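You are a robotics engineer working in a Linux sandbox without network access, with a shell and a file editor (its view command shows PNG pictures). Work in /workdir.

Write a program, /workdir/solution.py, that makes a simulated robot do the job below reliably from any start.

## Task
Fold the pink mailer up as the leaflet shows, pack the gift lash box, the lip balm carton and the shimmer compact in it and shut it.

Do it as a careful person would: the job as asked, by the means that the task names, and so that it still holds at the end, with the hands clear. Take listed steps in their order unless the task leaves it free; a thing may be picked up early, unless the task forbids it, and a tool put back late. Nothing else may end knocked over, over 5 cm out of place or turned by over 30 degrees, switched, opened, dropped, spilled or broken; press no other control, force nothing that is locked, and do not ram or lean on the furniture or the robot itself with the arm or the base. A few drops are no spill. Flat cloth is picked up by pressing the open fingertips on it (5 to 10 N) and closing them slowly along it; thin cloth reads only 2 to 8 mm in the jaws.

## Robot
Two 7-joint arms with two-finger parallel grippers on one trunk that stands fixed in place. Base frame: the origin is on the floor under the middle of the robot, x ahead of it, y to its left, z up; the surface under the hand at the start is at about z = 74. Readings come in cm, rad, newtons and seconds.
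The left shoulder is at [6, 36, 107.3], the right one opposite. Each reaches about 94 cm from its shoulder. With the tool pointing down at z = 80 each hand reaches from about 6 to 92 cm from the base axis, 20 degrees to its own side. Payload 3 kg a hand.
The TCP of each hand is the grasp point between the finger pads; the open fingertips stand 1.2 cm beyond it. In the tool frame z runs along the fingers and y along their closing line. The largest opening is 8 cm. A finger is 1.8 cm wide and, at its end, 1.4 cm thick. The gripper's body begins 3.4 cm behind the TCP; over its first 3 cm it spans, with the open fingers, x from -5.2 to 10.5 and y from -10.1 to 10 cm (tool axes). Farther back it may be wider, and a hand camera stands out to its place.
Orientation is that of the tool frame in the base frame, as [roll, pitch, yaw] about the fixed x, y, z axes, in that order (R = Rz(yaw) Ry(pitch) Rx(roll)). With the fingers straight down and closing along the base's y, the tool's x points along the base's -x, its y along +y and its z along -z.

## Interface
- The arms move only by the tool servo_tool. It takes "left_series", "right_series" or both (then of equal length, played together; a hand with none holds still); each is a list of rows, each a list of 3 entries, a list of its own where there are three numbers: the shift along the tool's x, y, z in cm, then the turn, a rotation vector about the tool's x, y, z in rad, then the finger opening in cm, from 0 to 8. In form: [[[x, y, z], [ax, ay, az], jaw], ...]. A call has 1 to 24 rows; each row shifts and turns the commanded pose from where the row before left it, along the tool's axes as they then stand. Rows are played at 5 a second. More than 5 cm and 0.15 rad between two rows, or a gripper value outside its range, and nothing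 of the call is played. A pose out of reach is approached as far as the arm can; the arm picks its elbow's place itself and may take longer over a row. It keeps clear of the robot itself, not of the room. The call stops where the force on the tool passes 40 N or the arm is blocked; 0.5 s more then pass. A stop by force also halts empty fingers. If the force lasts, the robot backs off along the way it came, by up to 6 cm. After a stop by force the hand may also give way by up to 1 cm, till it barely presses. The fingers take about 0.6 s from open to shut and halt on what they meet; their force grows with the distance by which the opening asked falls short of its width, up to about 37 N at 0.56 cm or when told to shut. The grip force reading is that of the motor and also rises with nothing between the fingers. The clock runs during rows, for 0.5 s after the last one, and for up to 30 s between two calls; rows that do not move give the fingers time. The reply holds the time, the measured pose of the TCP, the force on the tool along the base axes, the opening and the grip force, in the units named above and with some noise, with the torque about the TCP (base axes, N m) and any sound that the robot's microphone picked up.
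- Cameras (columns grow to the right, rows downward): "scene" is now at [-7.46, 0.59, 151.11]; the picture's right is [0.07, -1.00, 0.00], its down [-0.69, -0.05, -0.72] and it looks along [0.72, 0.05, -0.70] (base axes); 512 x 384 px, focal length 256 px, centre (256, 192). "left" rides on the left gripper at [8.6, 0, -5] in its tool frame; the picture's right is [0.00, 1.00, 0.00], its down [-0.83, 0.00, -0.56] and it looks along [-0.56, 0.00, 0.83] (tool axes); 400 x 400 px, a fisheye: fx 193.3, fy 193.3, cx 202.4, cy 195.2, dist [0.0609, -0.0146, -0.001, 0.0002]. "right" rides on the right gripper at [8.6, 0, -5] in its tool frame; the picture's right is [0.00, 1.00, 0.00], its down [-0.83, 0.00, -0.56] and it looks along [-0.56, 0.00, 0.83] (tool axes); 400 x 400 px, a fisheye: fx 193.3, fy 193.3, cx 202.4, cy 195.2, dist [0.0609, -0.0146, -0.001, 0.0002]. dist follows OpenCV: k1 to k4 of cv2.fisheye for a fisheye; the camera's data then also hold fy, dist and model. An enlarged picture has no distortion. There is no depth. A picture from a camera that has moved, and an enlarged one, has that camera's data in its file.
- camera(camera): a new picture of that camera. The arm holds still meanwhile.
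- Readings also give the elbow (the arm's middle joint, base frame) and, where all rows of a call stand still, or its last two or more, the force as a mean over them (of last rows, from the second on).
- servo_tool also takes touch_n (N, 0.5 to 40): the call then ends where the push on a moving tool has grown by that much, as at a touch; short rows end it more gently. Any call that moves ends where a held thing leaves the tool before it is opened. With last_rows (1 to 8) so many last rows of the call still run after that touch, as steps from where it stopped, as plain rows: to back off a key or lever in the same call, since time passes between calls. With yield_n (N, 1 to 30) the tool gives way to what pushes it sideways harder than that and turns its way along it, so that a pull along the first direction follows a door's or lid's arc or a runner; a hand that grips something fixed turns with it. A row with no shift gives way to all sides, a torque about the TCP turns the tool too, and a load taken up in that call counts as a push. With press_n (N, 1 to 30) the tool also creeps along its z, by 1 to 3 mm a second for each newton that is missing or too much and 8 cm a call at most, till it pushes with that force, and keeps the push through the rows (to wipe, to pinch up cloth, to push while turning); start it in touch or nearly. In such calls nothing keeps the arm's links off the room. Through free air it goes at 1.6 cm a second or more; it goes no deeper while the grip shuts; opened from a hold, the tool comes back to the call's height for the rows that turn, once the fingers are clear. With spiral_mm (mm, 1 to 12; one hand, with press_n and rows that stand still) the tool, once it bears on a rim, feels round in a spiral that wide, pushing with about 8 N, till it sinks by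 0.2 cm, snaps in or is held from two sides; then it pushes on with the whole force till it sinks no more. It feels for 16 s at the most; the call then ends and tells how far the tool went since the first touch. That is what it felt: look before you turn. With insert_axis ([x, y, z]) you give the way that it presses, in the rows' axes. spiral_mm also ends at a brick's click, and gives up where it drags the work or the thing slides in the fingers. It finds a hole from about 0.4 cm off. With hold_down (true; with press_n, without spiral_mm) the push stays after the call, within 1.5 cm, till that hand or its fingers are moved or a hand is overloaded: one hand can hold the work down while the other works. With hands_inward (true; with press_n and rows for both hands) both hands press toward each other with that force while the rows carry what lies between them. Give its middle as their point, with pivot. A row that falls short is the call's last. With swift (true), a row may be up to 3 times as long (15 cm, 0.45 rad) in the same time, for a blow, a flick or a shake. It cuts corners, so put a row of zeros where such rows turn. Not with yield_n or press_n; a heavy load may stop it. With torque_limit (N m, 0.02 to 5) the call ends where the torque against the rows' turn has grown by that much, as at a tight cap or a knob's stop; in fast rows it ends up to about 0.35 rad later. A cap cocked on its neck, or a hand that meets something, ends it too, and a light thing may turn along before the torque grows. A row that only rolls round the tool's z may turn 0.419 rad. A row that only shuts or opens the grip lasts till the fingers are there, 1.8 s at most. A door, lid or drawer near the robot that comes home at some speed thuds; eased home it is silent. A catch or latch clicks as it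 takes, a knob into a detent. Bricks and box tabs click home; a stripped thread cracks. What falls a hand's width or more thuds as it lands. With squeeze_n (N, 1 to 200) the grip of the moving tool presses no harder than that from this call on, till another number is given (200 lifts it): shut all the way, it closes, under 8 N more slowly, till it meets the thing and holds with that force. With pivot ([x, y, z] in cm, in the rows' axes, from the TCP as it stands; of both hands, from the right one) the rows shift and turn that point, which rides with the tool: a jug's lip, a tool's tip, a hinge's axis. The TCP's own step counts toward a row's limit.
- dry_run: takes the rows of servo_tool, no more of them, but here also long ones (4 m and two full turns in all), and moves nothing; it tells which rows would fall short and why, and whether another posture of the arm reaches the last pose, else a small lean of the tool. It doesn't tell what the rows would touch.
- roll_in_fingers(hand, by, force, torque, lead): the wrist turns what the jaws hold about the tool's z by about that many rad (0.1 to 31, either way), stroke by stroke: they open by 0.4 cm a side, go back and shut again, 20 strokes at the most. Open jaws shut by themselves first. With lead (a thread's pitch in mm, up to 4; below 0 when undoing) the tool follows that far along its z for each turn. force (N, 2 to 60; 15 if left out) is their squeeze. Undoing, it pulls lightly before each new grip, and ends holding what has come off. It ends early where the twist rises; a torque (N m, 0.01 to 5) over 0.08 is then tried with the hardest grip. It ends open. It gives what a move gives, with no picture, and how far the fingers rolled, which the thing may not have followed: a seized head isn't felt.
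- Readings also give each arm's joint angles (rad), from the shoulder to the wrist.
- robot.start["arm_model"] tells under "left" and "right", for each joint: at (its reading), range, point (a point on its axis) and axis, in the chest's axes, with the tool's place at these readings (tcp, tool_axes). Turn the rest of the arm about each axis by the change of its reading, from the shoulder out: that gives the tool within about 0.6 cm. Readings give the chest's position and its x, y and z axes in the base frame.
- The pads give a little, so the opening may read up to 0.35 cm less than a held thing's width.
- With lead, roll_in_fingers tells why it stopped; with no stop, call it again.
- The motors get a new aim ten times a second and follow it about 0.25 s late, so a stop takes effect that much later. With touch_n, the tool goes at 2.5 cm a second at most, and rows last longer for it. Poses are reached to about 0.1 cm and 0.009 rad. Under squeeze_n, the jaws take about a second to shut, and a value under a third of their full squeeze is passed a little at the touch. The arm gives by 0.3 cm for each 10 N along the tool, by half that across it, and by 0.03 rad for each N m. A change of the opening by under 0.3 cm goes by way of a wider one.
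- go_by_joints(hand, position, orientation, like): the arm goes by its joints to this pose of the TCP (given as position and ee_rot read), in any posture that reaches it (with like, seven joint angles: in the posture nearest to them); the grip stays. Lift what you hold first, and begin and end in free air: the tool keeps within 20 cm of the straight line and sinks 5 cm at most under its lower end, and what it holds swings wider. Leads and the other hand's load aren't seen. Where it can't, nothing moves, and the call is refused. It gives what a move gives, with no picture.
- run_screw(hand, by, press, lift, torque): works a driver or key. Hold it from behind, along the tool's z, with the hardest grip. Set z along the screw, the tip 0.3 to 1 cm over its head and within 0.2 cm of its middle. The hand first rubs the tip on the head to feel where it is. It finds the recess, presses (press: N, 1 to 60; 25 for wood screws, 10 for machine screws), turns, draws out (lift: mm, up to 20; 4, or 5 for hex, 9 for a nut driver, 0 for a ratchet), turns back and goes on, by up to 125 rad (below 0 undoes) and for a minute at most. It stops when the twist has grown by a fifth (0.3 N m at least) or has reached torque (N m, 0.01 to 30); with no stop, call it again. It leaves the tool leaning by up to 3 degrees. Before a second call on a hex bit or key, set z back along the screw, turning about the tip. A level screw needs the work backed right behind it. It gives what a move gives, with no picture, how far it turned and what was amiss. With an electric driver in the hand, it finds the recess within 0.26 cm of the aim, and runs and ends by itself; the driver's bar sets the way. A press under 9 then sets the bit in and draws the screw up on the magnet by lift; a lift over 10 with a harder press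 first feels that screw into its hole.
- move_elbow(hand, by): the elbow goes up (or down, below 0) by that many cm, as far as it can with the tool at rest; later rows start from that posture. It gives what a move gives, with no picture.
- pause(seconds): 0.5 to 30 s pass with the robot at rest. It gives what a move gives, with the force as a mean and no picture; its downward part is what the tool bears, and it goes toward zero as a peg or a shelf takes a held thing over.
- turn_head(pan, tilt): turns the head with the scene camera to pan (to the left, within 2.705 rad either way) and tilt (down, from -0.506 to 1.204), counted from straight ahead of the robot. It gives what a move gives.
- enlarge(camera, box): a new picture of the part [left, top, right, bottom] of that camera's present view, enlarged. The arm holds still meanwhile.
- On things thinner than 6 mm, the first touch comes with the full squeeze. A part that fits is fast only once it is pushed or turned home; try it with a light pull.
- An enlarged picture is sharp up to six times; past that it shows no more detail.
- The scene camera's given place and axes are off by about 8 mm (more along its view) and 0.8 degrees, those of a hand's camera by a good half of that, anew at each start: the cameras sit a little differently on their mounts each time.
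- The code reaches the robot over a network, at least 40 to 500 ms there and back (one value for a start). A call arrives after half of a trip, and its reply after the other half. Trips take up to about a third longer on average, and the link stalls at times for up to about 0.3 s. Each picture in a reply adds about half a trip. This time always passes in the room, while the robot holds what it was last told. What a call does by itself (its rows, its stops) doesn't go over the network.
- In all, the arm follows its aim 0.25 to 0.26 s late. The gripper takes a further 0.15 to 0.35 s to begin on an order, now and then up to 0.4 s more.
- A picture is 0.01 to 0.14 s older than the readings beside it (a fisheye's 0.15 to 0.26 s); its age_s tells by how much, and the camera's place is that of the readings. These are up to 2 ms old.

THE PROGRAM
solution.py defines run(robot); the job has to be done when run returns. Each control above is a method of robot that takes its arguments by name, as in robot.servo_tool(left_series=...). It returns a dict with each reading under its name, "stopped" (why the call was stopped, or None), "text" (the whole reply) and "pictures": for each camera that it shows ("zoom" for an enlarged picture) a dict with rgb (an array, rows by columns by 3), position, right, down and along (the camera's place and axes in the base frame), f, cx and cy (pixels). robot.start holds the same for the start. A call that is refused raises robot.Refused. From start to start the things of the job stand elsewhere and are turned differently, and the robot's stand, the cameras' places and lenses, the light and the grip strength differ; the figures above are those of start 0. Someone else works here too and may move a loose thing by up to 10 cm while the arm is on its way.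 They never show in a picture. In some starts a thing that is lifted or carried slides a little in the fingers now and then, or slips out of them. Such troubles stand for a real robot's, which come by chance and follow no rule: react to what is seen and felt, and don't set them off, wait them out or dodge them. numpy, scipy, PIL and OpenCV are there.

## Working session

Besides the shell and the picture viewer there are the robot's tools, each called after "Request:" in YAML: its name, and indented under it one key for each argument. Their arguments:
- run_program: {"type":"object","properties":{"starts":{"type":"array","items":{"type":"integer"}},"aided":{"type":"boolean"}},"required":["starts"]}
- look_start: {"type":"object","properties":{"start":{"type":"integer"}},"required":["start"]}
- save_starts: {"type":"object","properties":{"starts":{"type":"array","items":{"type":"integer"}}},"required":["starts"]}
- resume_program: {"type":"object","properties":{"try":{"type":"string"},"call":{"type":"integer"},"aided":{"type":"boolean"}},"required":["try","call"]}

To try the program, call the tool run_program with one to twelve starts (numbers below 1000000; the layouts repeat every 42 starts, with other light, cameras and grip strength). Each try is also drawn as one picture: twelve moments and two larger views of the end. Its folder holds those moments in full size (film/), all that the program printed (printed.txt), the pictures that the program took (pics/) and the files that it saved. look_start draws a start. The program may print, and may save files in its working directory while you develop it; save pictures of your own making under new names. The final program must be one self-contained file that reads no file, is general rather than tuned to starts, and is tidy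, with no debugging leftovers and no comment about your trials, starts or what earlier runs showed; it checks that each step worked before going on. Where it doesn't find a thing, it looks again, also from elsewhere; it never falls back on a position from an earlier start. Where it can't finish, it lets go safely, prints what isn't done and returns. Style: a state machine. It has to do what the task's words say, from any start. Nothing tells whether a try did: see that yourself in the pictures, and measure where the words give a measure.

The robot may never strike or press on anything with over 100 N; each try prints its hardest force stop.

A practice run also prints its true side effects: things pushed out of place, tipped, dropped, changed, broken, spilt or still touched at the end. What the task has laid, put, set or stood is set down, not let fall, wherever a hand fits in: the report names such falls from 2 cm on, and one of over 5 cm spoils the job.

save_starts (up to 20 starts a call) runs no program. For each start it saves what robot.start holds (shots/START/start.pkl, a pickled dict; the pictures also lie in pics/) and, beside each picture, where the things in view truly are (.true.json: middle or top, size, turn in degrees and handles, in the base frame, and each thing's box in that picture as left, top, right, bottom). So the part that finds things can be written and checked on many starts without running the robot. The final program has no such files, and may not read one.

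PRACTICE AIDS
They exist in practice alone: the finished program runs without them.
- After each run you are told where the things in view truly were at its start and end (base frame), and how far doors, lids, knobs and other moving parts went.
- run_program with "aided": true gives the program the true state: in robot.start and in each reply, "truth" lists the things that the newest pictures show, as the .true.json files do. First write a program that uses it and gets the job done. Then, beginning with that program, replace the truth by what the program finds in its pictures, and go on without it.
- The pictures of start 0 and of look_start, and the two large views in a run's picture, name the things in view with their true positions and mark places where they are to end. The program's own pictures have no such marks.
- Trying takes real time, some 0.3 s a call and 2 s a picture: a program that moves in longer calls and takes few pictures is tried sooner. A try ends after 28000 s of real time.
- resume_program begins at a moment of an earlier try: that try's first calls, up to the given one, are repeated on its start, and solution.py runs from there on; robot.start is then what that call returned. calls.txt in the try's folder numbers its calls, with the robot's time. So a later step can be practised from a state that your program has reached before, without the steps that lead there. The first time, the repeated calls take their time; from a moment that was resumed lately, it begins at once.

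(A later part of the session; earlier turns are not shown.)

```bash
cd /workdir && cat build.sh && wc -l src/*.py
```

```text
#!/bin/bash
# ./build.sh            -> final program ; ./build.sh debug OVERRIDE MAXFAIL STOP [state.pkl]
cd /workdir; cat src/*.py > solution.py
if [ "$1" = debug ]; then python3 - "${2:-1}" "${3:-1}" "${4:-none}" "$5" >> solution.py <<'E'
import sys,base64
o,m,s,r=sys.argv[1:]
print(open('dev/debug.py').read().replace('@OVERRIDE@',o).replace('@MAXFAIL@',m).replace('@STOP@',repr(s)).replace('@RESUME@',repr(base64.b64encode(open(r,'rb').read())) if r else 'None'))
E
fi
python3 -m py_compile solution.py && wc -l solution.py
  206 src/a_base.py
  277 src/b_vision.py
  104 src/c_table.py
  199 src/d_arms.py
  205 src/e_poses.py
  132 src/f_plan.py
  638 src/g_job.py
   63 src/h_run.py
 1824 total
```

```bash
cd /workdir && cat src/g_job.py
```

```text
# ---------------------------------------------------------------- the job

ELBOW_SWING = {1: 0, -1: 50}


def angles(name, low, high, step=5):
    return [{name: float(angle)} for angle in range(low, high + 1, step)]


def side_parts(side):
    return [f'{HAND[side]} {part}' for part in ('outer', 'ridge', 'inner')]


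def side_shapes(side):
    """How a side may stand: latched, flat or anywhere on its way."""
    shapes = [(90, 88, 92), (0, 0, 0)] + [(outer, top / 2, top / 2)
                                         for outer in range(15, 76, 10) for top in range(10, 131, 20)]
    return [dict(zip(side_parts(side), shape)) for shape in shapes]


def ear_shapes(side):
    return [angles(f'{HAND[side]} front ear', -10, 110), angles(f'{HAND[side]} back ear', -50, 110)]


def lid_shapes():
    """How the lid may stand: with its tuck flap behind the front wall, or not."""
    return ([{'lid': lid, 'tuck': 90} for lid in range(92, 63, -4)]
            + [{'lid': lid, 'tuck': tuck} for lid in range(0, 89, 4) for tuck in (15, 40, 65)])


def front_hand(frame):
    """The hand that lifts the front wall: the one on whose side that wall lies."""
    return -1 if -240 < wrap(frame.yaw + 90) - 90 < (-100 if frame.x > 48 else -115) else 1


def require(condition, complaint):
    if not condition:
        raise Trouble(complaint)


class Work:
    """What all steps share: the mailer as last seen, the hand that holds its front wall, and looking."""

    def __init__(self, robot):
        self.arms = Arms(robot)
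        self.eyes = Eyes(self.arms)
        self.mailer = self.table = self.holder = self.grasp = None
        self.clicked, self.latched, self.unpacked, self.unsure = set(), set(), list(GIFTS), []

    @property
    def frame(self):
        return self.mailer.frame

    def fold(self, name):
        return self.mailer.folds[name]

    def expect(self, folds):
        self.mailer = self.mailer.but(folds)

    def look(self, *doubts, cameras=()):
        fixed = {'front'} if self.holder else set()
        fixed |= {f'{HAND[side]} {part}' for side in self.latched
                  for part in ('outer', 'ridge', 'inner', 'front ear', 'back ear')}
        bent = {name for name in PANELS if self.fold(name)} | {name for choices in doubts for name in choices[0]}
        views = self.eyes.round_mailer(self.mailer)
        seen = follow_mailer(self.mailer, views, doubts, sorted(bent - fixed), cameras)
        require(agreement(seen, views) > 0.33, 'the mailer is not seen where it should be')
        self.mailer = seen

    def withdraw(self, side, swing=0):
        """Takes a hand that is clear of the mailer to its lookout."""
        pose = lookout(self.frame, side)
        self.arms.go(side, pose, pose, step=4.5)
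        self.arms.set_elbow(side, swing)

    def step_aside(self, side, swing=0):
        self.arms.go(side, aside(side), step=4.5)
        self.arms.set_elbow(side, swing)

    def take_front(self, side, x, angle=HELD):
        """Has this hand pinch the front wall and stand it at this angle; the other hand lets go of it."""
        if self.holder == side and abs(self.frame.to_local(self.grasp.position)[0] - x) > 1.5:
            self.let_go()
        if self.holder != side:
            start, jaw = (HELD, 4) if self.holder or self.latched else (68, 6)
            pose = round_front(self.frame, side, x, start, jaw)
            self.withdraw(side, ELBOW_SWING[side])
            self.arms.go(side, pose.shifted(self.frame.along(6 * side, -1, 9)), pose.backed(4.5))
            self.arms.go(side, pose, step=1)
            self.arms.grip(side, 0, squeeze_n=200)
            require(0.1 < self.arms.width(side) < 0.7, 'the front wall is not in the fingers')
            if self.holder:
                self.let_go(HELD)
            self.holder, self.grasp = side, pose.opened(0)
            self.expect({'front': start})
        self.stand_front(angle)

    def stand_front(self, angle):
        crease, axis = self.frame.point(0, -6.4, CARD / 2), self.frame.along(1, 0, 0)
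        change = self.fold('front') - angle
        path = [self.grasp.turned(crease, axis, part) for part in np.linspace(0, change, int(abs(change) / 5) + 2)]
        if change or self.arms.aims[self.holder].position[2] < self.grasp.position[2] - 0.1:
            self.arms.go(self.holder, *path)
        self.grasp = path[-1]
        self.expect({'front': angle})

    def let_go(self, angle=None):
        """The holding hand eases the front wall to where it rests, opens and goes to its lookout."""
        if self.holder:
            self.stand_front(angle or (HELD if self.latched or self.holder < 0 else 54))
            side, self.holder = self.holder, None
            self.arms.grip(side, 3 if self.fold('front') == HELD else 6)
            clear = self.arms.aims[side].backed(5)
            self.arms.go(side, clear, clear.shifted(self.frame.along(5 * side, -4, 3)))
            self.withdraw(side)

    def press_front(self, push):
        self.arms.go(self.holder, self.grasp.raised(-push / 24), step=0.3)
        self.arms.bear(self.holder, push)

    def carry(self, goal):
        side, start = self.holder, self.frame
        self.step_aside(-side)
        route = plan_route(self.mailer, side, self.grasp, goal, self.table)
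        self.arms.go(side, self.grasp.raised(0.4), *[self.grasp.carried(start, frame).raised(0.4) for frame in route],
                     self.grasp.carried(start, goal))
        self.grasp, self.mailer = self.grasp.carried(start, goal), self.mailer.but(frame=goal)
        require(self.arms.width(side) > 0.1, 'the mailer slipped from the fingers')
        self.withdraw(-side)

    def present(self, side, x, work, wish):
        """Brings the mailer to where the work has room, and leaves this hand holding the front wall upright."""
        if self.unpacked:
            self.table.find_gifts(self.eyes.over_gifts(), self.unpacked)
        to_pick = self.table.gifts.values() if len(self.latched) == 2 else ()
        goal = choose_place(self.mailer.but({'front': HELD}), work, wish, self.table, to_pick)
        if goal is not self.frame:
            if round_front(self.frame, side, x, HELD).stretch(side) < STRETCH:
                self.take_front(side, x)
            else:
                self.take_front(-side, -6 * side)
            self.carry(goal)
            self.look()
        self.take_front(side, x)

    def free_hands(self):
        """Lets go of everything and draws both hands back the way their fingers point."""
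        for side in sorted(HAND, key=lambda side: side == self.holder):
            if self.arms.width(side) > 3 and self.arms.read(side, 'finger_force') > 10:
                self.arms.feel(side, self.arms.aims[side].raised(TABLE - self.arms.pose(side).tip()[2]), 0.3)
            if self.arms.pose(side).tip()[2] < TABLE + 27:
                clear = self.arms.aims[side].opened(min(8, max(3, self.arms.width(side) + 1)))
                self.arms.go(side, clear, clear.backed(0.6), step=0.2)
                clear = clear.backed(9 if clear.axes[2, 2] > -0.5 else 6)
                self.arms.go(side, clear, clear.raised(max(0, TABLE + 16 - clear.tip()[2])))
            self.step_aside(side)
        self.holder = None


class Job(Work):
    """The steps. Each one does what is still missing of its part, checks the result and raises Trouble if it is bad."""

    def __init__(self, robot):
        super().__init__(robot)
        self.head_poses = itertools.cycle(((0.1, 0.85), (0.25, 0.8), (-0.05, 0.9)))

    def survey(self):
        arms, eyes = self.arms, self.eyes
        arms.move({side: [aside(side)] for side in HAND}, step=4.5)
        for side in HAND:
            arms.set_elbow(side)
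        eyes.mounts.update({camera: np.zeros(6) for camera in MOUNT_DOUBT})
        eyes.turn_head(*next(self.head_poses))
        blank = search_mailer(eyes.over_table())
        middle, views = blank.frame.point(0, 6, 0), []
        for side, x, y, heading in ((-1, -10, 13, -25), (-1, -10, -13, -25), (-1, -2, 14, -110), (1, -14, -16, 50)):
            station = Pose(vec(np.clip(middle[0] + x, 36, 64), middle[1] + y, 100), turn(UP, heading) @ FINGERS_DOWN, 8)
            arms.move({side: [station] * 2, -side: [aside(-side)] * 2}, step=4.5)
            views.append(eyes.view(HAND[side]))
        arms.go(1, aside(1), step=4.5)
        views.append(eyes.zoom(middle, 36))
        blank = eyes.calibrate(blank, views[:-1], views[-1])
        require(min(agreement(blank, [view]) for view in views) > 0.5, 'the flat mailer is not seen clearly')
        self.table = Table(eyes.over_table(), self.eyes.over_gifts(), blank)
        self.mailer = blank

    def fold_front(self):
        arms, self.unsure = self.arms, [angles('front', 0, 90)]
        if self.fold('front') > 40:
            return
        side = front_hand(self.frame)
        self.step_aside(side)
        self.step_aside(-side, 30)
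        for _ in range(3):
            frame = self.frame
            wish = 4.4 * side if abs(wrap(frame.yaw + 90)) < 55 else 0
            x = choose_x(frame, lambda x: front_wall_work(frame, side, x), wish, self.table)
            arms.go(-side, *[on_floor(frame, -side, -0.4 * x).backed(distance) for distance in (12, 4)])
            arms.go(side, at_edge(frame, x, 1, 9, 12).shifted(vec(-2, -8 * side, 0)), at_edge(frame, x, 1, 8, 6))
            self.look()
            if self.frame.gap(frame) < 1.5:
                break
            self.withdraw(side)
        arms.rest_on(-side, on_floor(self.frame, -side, -0.4 * x), 21)
        arms.bear(-side, 23, self.frame.along(0, -4.5, 0), -0.05 * x)
        self.lift_front(side, x)
        self.withdraw(side)
        arms.lift_off(-side)
        arms.go(-side, arms.aims[-side].backed(10))
        self.withdraw(-side)
        self.look(angles('front', 0, 70))
        require(self.fold('front') > 40, 'the front wall did not come up')

    def lift_front(self, side, x):
        """One finger's side lifts the edge a little by friction, the other gets under it and swings the wall up."""
        arms, frame = self.arms, self.frame
        if self.fold('front') < 6:
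            out, edge = 6.3 - 0.4, None
            arms.go(side, at_edge(frame, x, 1, 7.3, 1.2, swing=5))
            arms.go(side, at_edge(frame, x, 1, 7.2, 0.3, swing=5), at_edge(frame, x, 1, 6.8, 0.22, swing=5), step=0.12)
            low = 0.13 - 0.8 * (arms.pose(side).tip(-0.87, -2.4)[2] - arms.aims[side].tip(-0.87, -2.4)[2])
            arms.go(side, at_edge(frame, x, 1, 6.7, low, swing=5))
            while edge is None:
                arms.go(side, at_edge(frame, x, 1, out, low, swing=5), step=0.12)
                push = arms.force(side) @ frame.along(0, -1, 0)
                if push > 7:
                    edge = -6.4 - frame.to_local(arms.pose(side).tip(-0.87, -2.4))[1]
                else:
                    out -= np.clip((9 - push) / 20, 0.1, 0.4)
                    require(out > 4.9, 'the edge of the front wall is not felt')
            arms.go(side, *[at_edge(frame, x, 1, out, low + 4.8 * sin(roll), roll, 5) for roll in range(1, 7)],
                    *[at_edge(frame, x, 1, out, low + 0.5, 6, swing) for swing in (3.3, 1.7, 0)],
                    *[at_edge(frame, x, -1, out, low, 6, swing) for swing in (-1.7, -3.3, -5)])
            give, lifts = 0.85 * (edge - out), [(low + 1.74 * sin(pry), pry) for pry in range(2, 17, 2)]
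        else:
            edge, give, lifts = 6.3, 0.45, [(max(0.15, 6.3 * sin(self.fold('front')) - 0.8), 16)]
            arms.go(side, at_edge(frame, x, -1, 7.5, lifts[0][0], 6, -5, 16))
        lifts += [(up, 16) for up in np.arange(lifts[-1][0] + 0.17, 4.85, 0.26)]
        arms.go(side, *[at_edge(frame, x, -1, edge - 6.3 + np.sqrt(6.3 ** 2 - (up + 0.4) ** 2) - 0.5 * sin(pry)
                                - ramp(up, (1.5, 4), (give, 0.15)), up, 6, -5, pry) for up, pry in lifts], step=0.4)

        def sweep(angle):
            slant = ramp(angle, (60, 90), (1, 0))
            return at_edge(frame, x, -1, edge - 6.16 + 4.85 * cos(angle) / sin(angle), 4.85, *(slant * vec(6, -5, 16)))

        arms.go(side, *map(sweep, range(60, 101, 4)))
        arms.wait(2)
        arms.go(side, sweep(80), sweep(65), at_edge(frame, x, -1, 7, 4.85), step=1)
        arms.go(side, at_edge(frame, x, -1, 9, 10).shifted(vec(-2, -8 * side, 0)))

    def square_up(self):
        """Drags the blank by its front wall to where both hands can work on it."""
        if self.fold('back') > 20:
            return
        frame = self.frame
        side = 1 if round_front(frame, 1, 6, 68).stretch(1) < STRETCH + 1 or frame.yaw > -60 else -1
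        self.table.find_gifts(self.eyes.over_gifts(), self.unpacked)
        goal = choose_place(self.mailer, back_wall_work(frame), (47, 24), self.table)
        if goal is not frame:
            x = choose_x(frame, lambda x: [(side, round_front(frame, side, x, 68))], 3 * side, self.table)
            self.take_front(side, x, 68 if side > 0 else HELD)
            self.carry(goal)
            self.let_go()
            self.look(angles('front', 35, 70), cameras=('scene',))
            require(self.frame.gap(goal) < 4, 'the mailer did not arrive at its place')

    def fold_back(self):
        arms, self.unsure = self.arms, [angles('front', 30, 90), angles('back', 0, 110)]
        if self.fold('back') > 82:
            return
        if self.fold('back') < 25:
            self.square_up()
            self.start_back()
        else:
            start = behind_wing(self.frame, max(30, self.fold('back') + 0.5 * self.fold('lid') - 15), 14.3)
            arms.go(-1, start.shifted(self.frame.along(-9, 0, 0)), start)
        frame = self.frame
        arms.go(1, on_right_flap(frame).raised(10))
        arms.rest_on(1, on_right_flap(frame), 18)
        start = np.degrees(np.arctan2(*(frame.to_local(arms.aims[-1].tip()) - (0, 6.4, 0))[:0:-1]))
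        arms.go(-1, *[behind_wing(frame, angle, ramp(angle, (50, 120), (14.3, 13.4)))
                      for angle in np.linspace(start + 10, 151, 23)])
        arms.lift_off(1)
        round_about = [Pose.by_tip(frame.point(21, 4, 12), leaning(frame, 10), 8),
                       Pose.by_tip(frame.point(19, 10, 12), leaning(frame, 90), 8),
                       on_back(frame, 118).shifted(frame.along(0, 2, 3))]
        arms.go(1, arms.aims[1].raised(3), *round_about)
        self.expect({'back': 138, 'lid': 10, 'left wing': 8})
        self.look(angles('back', 0, 150))
        require(self.fold('back') > 132, 'the back wall did not come over')
        frame = self.frame
        arms.go(1, *[on_back(frame, angle) for angle in [*range(120, 137, 4), *np.linspace(138, 158, 19)]])
        arms.wait(6)
        arms.go(1, *[on_back(frame, angle) for angle in range(158, 117, -5)], *round_about[::-1])
        arms.go(-1, *[behind_wing(frame, angle, 13.4) for angle in range(150, 74, -5)],
                behind_wing(frame, 75, 13.4).shifted(frame.along(-10, 0, 4)))
        for side in HAND:
            self.withdraw(side)
< truncated lines 300-359 >
...go(side, *path, path[-1].shifted(out + 2 * UP), beside)
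        self.withdraw(side)
        require(self.look_at_ears(side) > 75, f'the {hand} ears do not stay in')

    def is_rolled_in(self, side):
        outer, ridge, inner = map(self.fold, side_parts(side))
        return outer > 80 and (ridge + inner > 155 or side in self.clicked)

    def fold_side(self, side):
        if not self.is_rolled_in(side):
            self.close_side(side)
            self.look(side_shapes(side))
            require(self.is_rolled_in(side), f'the {HAND[side]} side did not latch')
        self.latched.add(side)
        self.expect(side_shapes(side)[0] | {f'{HAND[side]} {end} ear': 90 for end in ('front', 'back')})

    def close_side(self, side):
        work = side_work(self.frame, side) + (ear_work(self.frame, side) if side > 0 else lid_work(self.frame))
        self.present(-side, -6 * side, work, (52, 22) if side > 0 else (52, 15))
        outer, ridge, inner = map(self.fold, side_parts(side))
        if outer < 20 and self.look_at_ears(side) < 73:
            self.fold_ears(side)
        self.unsure = [angles('front', 40, 90), side_shapes(side)]
        if outer < 20:
            self.raise_flap(side)
            self.roll_in(side, 40, 22)
        else:
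            self.press_front(16)
            self.roll_in(side, outer, ridge + inner)
        self.latch(side)
        self.stand_front(HELD)
        self.withdraw(side)

    def raise_flap(self, side):
        """The holding hand lifts the mailer, the other one gets under the side's flap and breaks its creases."""
        arms, frame = self.arms, self.frame
        arms.move({side: [under_flap(frame, side, 26.5, 8), under_flap(frame, side, 26.5, 1.6)],
                   -side: [self.grasp, self.grasp.raised(6)]})
        arms.go(side, under_flap(frame, side, 21.8, 1.6), step=1.2)
        arms.go(-side, self.grasp.raised(0.5), self.grasp, step=0.8)
        require(arms.width(-side) > 0.1, 'the mailer slipped from the fingers')
        self.press_front(16)
        folds = [(outer, 8) for outer in np.linspace(14, 90, 13)] + [(90, top) for top in np.linspace(20, 62, 5)]
        path = [on_flap(frame, side, *fold) for fold in folds + [(85, 40), (65, 30), (40, 25)]]
        arms.go(side, *path, path[-1].shifted(frame.along(3 * side, 0, 2)))

    def roll_in(self, side, outer, top):
        """From these folds, stands the outer wall upright and turns the inner wall over the ears."""
        frame = self.frame
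        if top < 60:
            path = [astride(frame, side, angle, top + 2, 3.2, ramp(angle, (40, 90), (36, 30)))
                    for angle in np.linspace(outer, 90, 7)]
            path = [path[0].shifted(frame.along(3 * side, 0, 0)), *path]
            path += [astride(frame, side, 90, angle, 3.2, 28) for angle in np.linspace(top + 13, 86, 8)]
            path += [astride(frame, side, 90, angle, 3.2, 26, gap) for angle, gap in ((88, 0.9), (90, 0.5), (92, 0.25))]
        else:
            path = [on_outer(frame, side, angle) for angle in np.linspace(outer - 14, 90, 10)]
            path = [path[0].backed(8), *path, *[astride(frame, side, 90, angle, 3.2, 26, 0) for angle in (70, 80, 90)]]
        self.arms.go(side, *path, *[astride(frame, side, 90, angle, 3.2, 26, 0) for angle in (94, 96, 98)],
                     *[astride(frame, side, 90, angle, ramp(angle, (100, 145), (3.2, 4.4)),
                               ramp(angle, (100, 145), (25, 4)), 0.05) for angle in np.linspace(103, 145, 11)])

    def latch(self, side):
        """Squeezes a side's two walls together and presses the ridge with the palm till the tabs click home."""
        arms, frame, clicks = self.arms, self.frame.moved(0.05 * side, 0), self.arms.clicks
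        arms.go(side, *[round_ridge(frame, side, width, 2.55) for width in (3.2, 2.8, 2.4, 2.0, 1.6, 1.25)],
                *[round_ridge(self.frame, side, 0.5, 2.55)] * 8)
        frame = self.frame
        for _ in range(2):
            push = arms.force(side) @ frame.along(1, 0, 0)
            if abs(push) > 3:
                frame = frame.moved(np.clip(push / 22, -0.4, 0.4), 0)
                arms.go(side, round_ridge(frame, side, 0.5, 2.55))
        outward = turn(UP, bearing(side, frame.point(10 * side, 0, 0)))[:, 0]

        def at(z, jaw, inward=0.0):
            return round_ridge(frame, side, 0.9, z, jaw).shifted(
                frame.along(-side * inward, 0, 0) - 0.25 * max(0, 2.2 - z) * outward)

        def press(force, jaw, rows, inward=0.0, squeeze=200):
            arms.go(side, *[at(2.15 - force / stiffness, jaw, inward + 0.012 * row) for row in range(rows)],
                    step=0.25, squeeze_n=squeeze)
            return arms.clicks > clicks

        arms.go(side, *[at(z, 1.1) for z in (2.5, 2.45, 2.4, 2.3, 1.3)], step=0.3)
        stiffness = np.clip(arms.force(side)[2] / max(0.5, arms.pose(side).tip()[2] - TABLE - 1.3), 16, 32)
        for squeeze in (13, 15, 11, 17):
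            if press(26, 1.1, 9):
                break
            arms.go(side, at(2.4, 1.1), step=0.5)
            arms.go(side, *[at(2.4, 0)] * 8, squeeze_n=7)
            if press(31, 0, 11, squeeze=squeeze) or press(31, 1.1, 8, 0.13):
                break
            arms.go(side, at(2.45, 1.1), step=0.5)
            arms.go(side, *[at(2.45, 0.5)] * 6, *[at(z, 1.1) for z in (2.44, 2.4, 2.3)])
        if press(27, 1.4, 6, 0.1):
            self.clicked.add(side)
        arms.go(side, at(2.4, 1.4), at(2.8, 3), at(10, 3), step=1.2)

    def pack(self, gift):
        self.unsure = []
        self.let_go()
        self.arms.go(-1, lookout(self.frame, -1), step=4.5)
        self.step_aside(1)
        self.look()
        if not gift.lies_in(self.frame, self.eyes.zoom(self.frame.origin, 20)):
            self.seek(gift)
            if self.crowds(gift) > 0.8:
                self.present(1, 5, lid_work(self.frame), (52, 15))
                self.let_go()
                self.step_aside(1)
            self.pick_up(gift)
            self.put_in(gift)
        self.unpacked.remove(gift)
        self.table.gifts.pop(gift, None)

    def seek(self, gift):
        """Looks for a gift with the head's camera, and failing that with the right hand's."""
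        if any(self.table.find_gifts(view(), [gift]) for view in (self.eyes.over_gifts, self.eyes.over_table)):
            return
        for x, y in ((45, -30), (64, -30), (64, -8), (45, -8)):
            station = Pose(vec(x, y, 104), FINGERS_DOWN, 8)
            self.arms.go(1, station, station, step=4.5)
            if self.table.find_gifts(self.eyes.view('right'), [gift]):
                return
        raise Trouble(f'the {gift.name} is not seen')

    def crowds(self, gift):
        return crowding(self.mailer.standing(), self.frame, [self.table.gifts[gift]])

    def hover_over(self, gift):
        """Brings the right hand close over a gift and sees exactly where it and its neighbours lie."""
        for height in (6, 6, 14, 6, 6):
            require(self.crowds(gift) < 2.5, f'the {gift.name} lies too close to the mailer')
            frame = self.table.gifts[gift]
            self.arms.go(1, *[round_gift(gift, frame, height)] * 2)
            view = self.eyes.view('right')
            seen = {other: other.find(view, frame.origin[:2], (16, 16)) for other in self.unpacked}
            self.table.gifts.update({other: place for other, place in seen.items() if place})
            if seen[gift] and height < 10 and np.linalg.norm(seen[gift].origin - frame.origin) < 1.2:
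                return seen[gift]
        raise Trouble(f'the {gift.name} is not seen from above')

    def pick_up(self, gift):
        """Grips a gift across its width; one that lies too close to another is first pushed clear of it."""
        arms = self.arms
        arms.go(1, round_gift(gift, self.table.gifts[gift], 14), step=4.5)
        frame, push = self.hover_over(gift), push_for_fingers(gift, self.table)
        if push:
            start = behind_gift(gift, frame, push)
            arms.grip(1, 0, squeeze_n=200)
            arms.go(1, start.raised(3))
            arms.go(1, start, step=0.5, touch_n=8)
            arms.go(1, *[start.shifted(frame.along(0, push + np.sign(push) * beyond, up))
                         for beyond, up in ((1, 0.7), (0, 0.8), (0, 3))], step=0.8)
            self.table.gifts[gift] = frame.moved(0, push)
            frame = self.hover_over(gift)
        arms.go(1, round_gift(gift, frame, 2.6))
        arms.go(1, round_gift(gift, frame, 0.6), step=0.4, touch_n=8)
        arms.feel(1, round_gift(gift, frame, -BOARD - 0.2))
        arms.go(1, arms.aims[1].raised(max(0.1, 0.45 - 4 * abs(arms.aims[1].axes[2, 1]))))
        arms.grip(1, 0, squeeze_n=20)
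        self.check_hold(gift)

    def check_hold(self, gift):
        require(gift.width - 1.2 < self.arms.width(1) < gift.width + 0.8, f'the {gift.name} is not in the fingers')

    def put_in(self, gift):
        """Carries the gift low and wide of the lid, then over the side wall and down as far as the hand fits."""
        arms, lifted = self.arms, self.arms.aims[1].raised(3)
        outward = self.frame.along(max(29 - self.frame.to_local(lifted.position)[0], 0), 0, 0)
        arms.go(1, lifted, lifted.shifted(outward), over_slot(self.frame, 29, 4))
        self.check_hold(gift)
        self.look()
        frame = self.frame
        arms.go(1, *[over_slot(frame, x, z) for x, z in ((29, 4), (24, 4), (22, 9), (gift.slot, 9), (gift.slot, 4.5))])
        self.check_hold(gift)
        arms.feel(1, over_slot(frame, gift.slot, 2.2), 0.3)
        arms.grip(1, arms.width(1) + 0.7)
        arms.go(1, over_slot(frame, gift.slot, 11).opened(arms.aims[1].jaw), over_slot(frame, 0, 12).opened(8))
        inside = gift.lies_in(frame, self.eyes.view('right'))
        arms.go(1, over_slot(frame, 29, 12).opened(8))
        require(inside, f'the {gift.name} is not in the mailer')

    def lid_lean(self):
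        return self.fold('back') + self.fold('lid') - 90

    def fold_tuck(self):
        arms, self.unsure = self.arms, [angles('tuck', 0, 70)]
        self.withdraw(1)
        self.look(*self.unsure)
        if self.fold('tuck') < 30:
            self.present(-1, -6, lid_work(self.frame), (52, 15))
            self.press_front(12)
            frame, lid, start = self.frame, self.lid_lean(), self.fold('tuck')
            arms.go(1, round_tuck(frame, lid, start, 5, 18), round_tuck(frame, lid, start, 5))
            arms.grip(1, 0, squeeze_n=200)
            if arms.width(1) > 0.1:
                arms.go(1, *[round_tuck(frame, lid, angle, 0) for angle in np.linspace(start, 92, 14)])
                arms.wait(1)
                arms.go(1, *[round_tuck(frame, lid, angle, 0) for angle in np.linspace(92, 48, 5)])
            arms.grip(1, 3)
            arms.go(1, round_tuck(frame, lid, 48, 3, 19))
            self.withdraw(1)
            self.look(*self.unsure)
            require(self.fold('tuck') > 30, 'the tuck flap is not folded')

    def fold_wing(self, side):
        arms, name = self.arms, f'{HAND[side]} wing'
        self.unsure = [angles(name, 0, 108, 4)]
        if self.holder == side:
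            self.withdraw(-side)
        self.present(-side, -6 if side > 0 else 5, lid_work(self.frame), (52, 15))
        self.press_front(12)
        for hold in (0.5, 4, 12):
            frame, lid = self.frame, self.lid_lean()
            path = [on_wing(frame, side, lid, angle) for angle in (-30, *range(-10, 81, 10))]
            arms.go(side, path[0].shifted(frame.along(7 * side, 0, 0)), *path,
                    *[round_wing(frame, side, lid, 9.95, 3.4, jaw) for jaw in (1, 2, 3, 4.4, 4.4, 4.4)])
            arms.go(side, round_wing(frame, side, lid, 6.2, 3.4, 4.4), step=0.6)
            closing, opening = ([round_wing(frame, side, lid, 6.2, *jaws) for jaws in stages] for stages in (
                ((3, 3.7), (2.5, 3), (2, 2.3), (1.4, 1.6), (0.8, 1)), ((1.5, 2), (2.4, 3.2), (3.4, 4.4), (3.4, 4.4))))
            arms.go(side, *closing[:-1], closing[-1].opened(0), squeeze_n=200)
            arms.wait(hold)
            arms.go(side, *opening, round_wing(frame, side, lid, 10.5, 3.4, 4.4), step=1.2)
            arms.go(side, round_wing(frame, side, lid, 19, 3.4, 4.4))
            self.withdraw(side)
            self.look(*self.unsure)
            if self.fold(name) > 90:
                return
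        require(self.fold(name) > 86, f'the {name} does not stay in')

    def lid_path(self):
        """From where the lid stands, the left hand's way that curls the tuck flap in and steers it behind the wall."""
        frame, start = self.frame, self.lid_lean()
        if start > 62:
            return [on_lid(frame, 60, 0, 6.5)]
        stages = [(-4, 30, 0), (-4, 50, 0), (-1, 65, 0), (3, 80, 0), (8, 95, 0), (14, 105, 0), (22, 110, 0.1),
                  (30, 112, 0.2), (38, 113, 0.3), (46, 113, 0.3), (53, 113, 0.3), (59, 113, 0.3), (64, 113, 0.3),
                  (68, 112, 0.3), (71, 110, 0.3)]
        stages = [(max(lid, start - 12), tuck, slack) for lid, tuck, slack in stages]
        return ([on_tuck(frame, lid, tuck, ramp(lid, (9, 64), (0, 35)), slack) for lid, tuck, slack in stages]
                + [on_lid(frame, 71 + 5 * part, 35 * (1 - part), 4 + 2.5 * part) for part in np.linspace(0.2, 1, 6)])

    def shut(self):
        arms = self.arms
        self.let_go()
        self.look()
        frame, self.unsure = self.frame, [lid_shapes()]
        arms.go(1, on_ridge(frame, 5, 19))
        arms.rest_on(1, on_ridge(frame, 0), 17)
        path = self.lid_path()
        arms.go(-1, path[0].shifted(frame.along(-22, 0, 3)), path[0].raised(3), path[0])
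        arms.go(-1, *path, step=1)
        arms.go(-1, on_lid(frame, 92, 0, 6.5), step=0.5)
        arms.go(-1, *[on_lid(frame, 92, 12, jaw) for jaw in (6.5, 6.1, 5.7, 5.35, 5, 4.65, 4.3)])
        arms.wait(10)
        arms.go(-1, on_lid(frame, 92, 12, 4.3).opened(6).raised(0.6), on_lid(frame, 92, 0, 6).raised(10), step=1)
        arms.lift_off(1)
        arms.go(1, on_ridge(frame, 5, 19))
        for side in HAND:
            self.withdraw(side)
        arms.wait(3)
        self.look(*self.unsure)
        require(self.lid_lean() > 83 and self.fold('tuck') > 75, 'the lid does not stay shut')

    def recover(self):
        """Lets go, and finds the mailer and the folds that were being made afresh."""
        self.free_hands()
        if self.table:
            view = self.eyes.over_table()
            self.mailer = max((follow_mailer(guess, [view], self.unsure, [])
                               for guess in (self.mailer, search_mailer(view, self.mailer.folds))),
                              key=lambda guess: agreement(guess, [view]))
            if agreement(self.mailer, [view]) < 0.27:
                self.eyes.turn_head(*next(self.head_poses))
                raise Trouble('the mailer is not seen from the head')
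            for side in HAND:
                self.withdraw(side)
            self.look(*self.unsure)
```

```bash
cd /workdir && sed -n 298,362p src/g_job.py && cat src/h_run.py
```

```text
        for side in HAND:
            self.withdraw(side)
        self.expect({'back': 90, 'lid': 1, 'left back ear': -35, 'right back ear': -35})
        self.look(angles('back', 45, 110), *[angles(f'{hand} back ear', -60, 10) for hand in HAND.values()])
        require(self.fold('back') > 82, 'the back wall does not stay up')

    def start_back(self):
        """The right hand tips the blank up, the left one gets under the wing, and the back crease is broken."""
        arms = self.arms
        self.take_front(1, 3, 58)
        frame, grasp = self.frame, self.grasp

        def tipped(angle):
            return Pose(grasp.turned(frame.point(0, 30.8, 0), frame.along(1, 0, 0), -angle).position, grasp.axes, 0)

        arms.go(-1, under_wing(frame, 19, 12, 45), under_wing(frame, 18, 1.2, 45))
        arms.go(1, *map(tipped, np.linspace(0, 22, 6)))
        arms.go(-1, under_wing(frame, 13.2, 1.2, 45), step=1.2)
        parts = np.linspace(0, 1, 13)[1:]
        arms.move({-1: [under_wing(frame, 13.2 - 1.7 * part, 1.2 + 4.6 * part, 45 + 41 * part) for part in parts],
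                   1: [tipped(22 * (1 - part)) for part in parts]})
        require(arms.width(1) > 0.1, 'the mailer slipped from the fingers')
        arms.grip(1, 6)
        self.holder = None
        arms.go(1, arms.aims[1].backed(10), amid_floor(frame).raised(11))
        arms.rest_on(1, amid_floor(frame), 15)
        arms.go(-1, *[behind_wing(frame, angle) for angle in [*range(32, 86, 4), 70, 55, 42, 30]])
        arms.lift_off(1)
        arms.go(1, arms.aims[1].raised(9))

    def look_at_ears(self, side):
        """The smaller of the folds of this side's ears."""
        self.look(*ear_shapes(side))
        return min(self.fold(f'{HAND[side]} {end} ear') for end in ('front', 'back'))

    def fold_ears(self, side):
        arms, hand, self.unsure = self.arms, HAND[side], [angles('front', 40, 90), *ear_shapes(side)]
        work = ear_work(self.frame, side) + (side_work(self.frame, side) if side > 0 else [])
        self.present(-side, -6 * side, work, (52, 22))
        self.withdraw(side, ELBOW_SWING[side])
        self.look_at_ears(side)
        frame, wall, out = self.frame, self.fold('back'), self.frame.along(4 * side, 0, 0)
        if self.fold(f'{hand} front ear') < 80:
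            path = [on_front_ear(frame, side, angle)
                    for angle in np.linspace(np.clip(self.fold(f'{hand} front ear') - 25, -14, 50), 158, 17)]
            arms.go(side, path[0].shifted(out + 5 * UP), path[0].shifted(0.5 * out + UP), *path)
            arms.wait(2)
            arms.go(side, *[on_front_ear(frame, side, angle) for angle in range(144, 73, -14)],
                    on_front_ear(frame, side, 72).shifted(2 * out + 3 * UP))
        if self.fold(f'{hand} back ear') < 35:
            path = [behind_back_ear(frame, side, wall, angle) for angle in (-60, *range(-48, 73, 10))]
            arms.go(side, *[pose.shifted(1.6 * out + 3 * UP) for pose in (path[5], path[0])], path[0].raised(2), *path)
            arms.wait(1)
            path = [behind_back_ear(frame, side, wall, angle) for angle in (55, 38)]
            arms.go(side, *path, path[-1].shifted(1.5 * out + 3 * UP))
        if self.fold(f'{hand} back ear') < 80:
            beside = Pose.by_tip(frame.point(23 * side, 0, 9), leaning(frame, -90), 8)
            path = [on_back_ear(frame, side, wall, angle) for angle in np.linspace(25, 150, 14)]
            arms.go(side, beside, path[0].shifted(out + 2 * UP), path[0].shifted(out), *path)
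            arms.wait(4)
            path = [on_back_ear(frame, side, wall, angle) for angle in range(137, 71, -13)]
            arms.go(side, *path, path[-1].shifted(out + 2 * UP), beside)
        self.withdraw(side)
        require(self.look_at_ears(side) > 75, f'the {hand} ears do not stay in')



# ---------------------------------------------------------------- the state machine

TRIES = 4


class State(enum.Enum):
    SURVEY = 'find the mailer'
    FRONT_WALL = 'fold up the front wall'
    BACK_WALL = 'fold up the back wall'
    LEFT_EARS = 'fold in the left ears'
    RIGHT_EARS = 'fold in the right ears'
    RIGHT_SIDE = 'roll in the right side'
    LEFT_SIDE = 'roll in the left side'
    LASH_BOX = 'pack the gift lash box'
    BALM = 'pack the lip balm carton'
    COMPACT = 'pack the shimmer compact'
    TUCK = 'fold the tuck flap'
    RIGHT_WING = 'fold the right wing'
    LEFT_WING = 'fold the left wing'
    LID = 'shut the lid'
    RECOVER = 'let go and look again'
    FINISH = 'take the hands away'
    END = 'end'


def run(robot):
    job = Job(robot)
    machine = {  # state: (its action, the action's arguments, the state that follows if it works)
        State.SURVEY: (job.survey, (), State.FRONT_WALL),
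        State.FRONT_WALL: (job.fold_front, (), State.BACK_WALL),
        State.BACK_WALL: (job.fold_back, (), State.LEFT_EARS),
        State.LEFT_EARS: (job.fold_ears, (-1,), State.RIGHT_EARS),
        State.RIGHT_EARS: (job.fold_ears, (1,), State.RIGHT_SIDE),
        State.RIGHT_SIDE: (job.fold_side, (1,), State.LEFT_SIDE),
        State.LEFT_SIDE: (job.fold_side, (-1,), State.LASH_BOX),
        State.LASH_BOX: (job.pack, (GIFTS[0],), State.BALM),
        State.BALM: (job.pack, (GIFTS[1],), State.COMPACT),
        State.COMPACT: (job.pack, (GIFTS[2],), State.TUCK),
        State.TUCK: (job.fold_tuck, (), State.RIGHT_WING),
        State.RIGHT_WING: (job.fold_wing, (1,), State.LEFT_WING),
        State.LEFT_WING: (job.fold_wing, (-1,), State.LID),
        State.LID: (job.shut, (), State.FINISH),
        State.RECOVER: (job.recover, (), None),
        State.FINISH: (job.free_hands, (), State.END),
    }
    to_do = [state for state in machine if state not in (State.RECOVER, State.FINISH)]
    state, failures = State.SURVEY, 0
    while state is not State.END:
        action, arguments, following = machine[state]
        try:
            action(*arguments)
        except (Trouble, robot.Refused) as trouble:
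            print(f'Could not {state.value}: {trouble}.')
            failures += 1
            state = State.RECOVER if failures < TRIES and to_do else State.FINISH if failures < TRIES + 2 else State.END
        else:
            if state in to_do:
                to_do.remove(state)
                failures = 0
            state = following or to_do[0]
    print('Not done: ' + ', '.join(state.value for state in to_do) + '.' if to_do else 'The mailer is packed and shut.')
```

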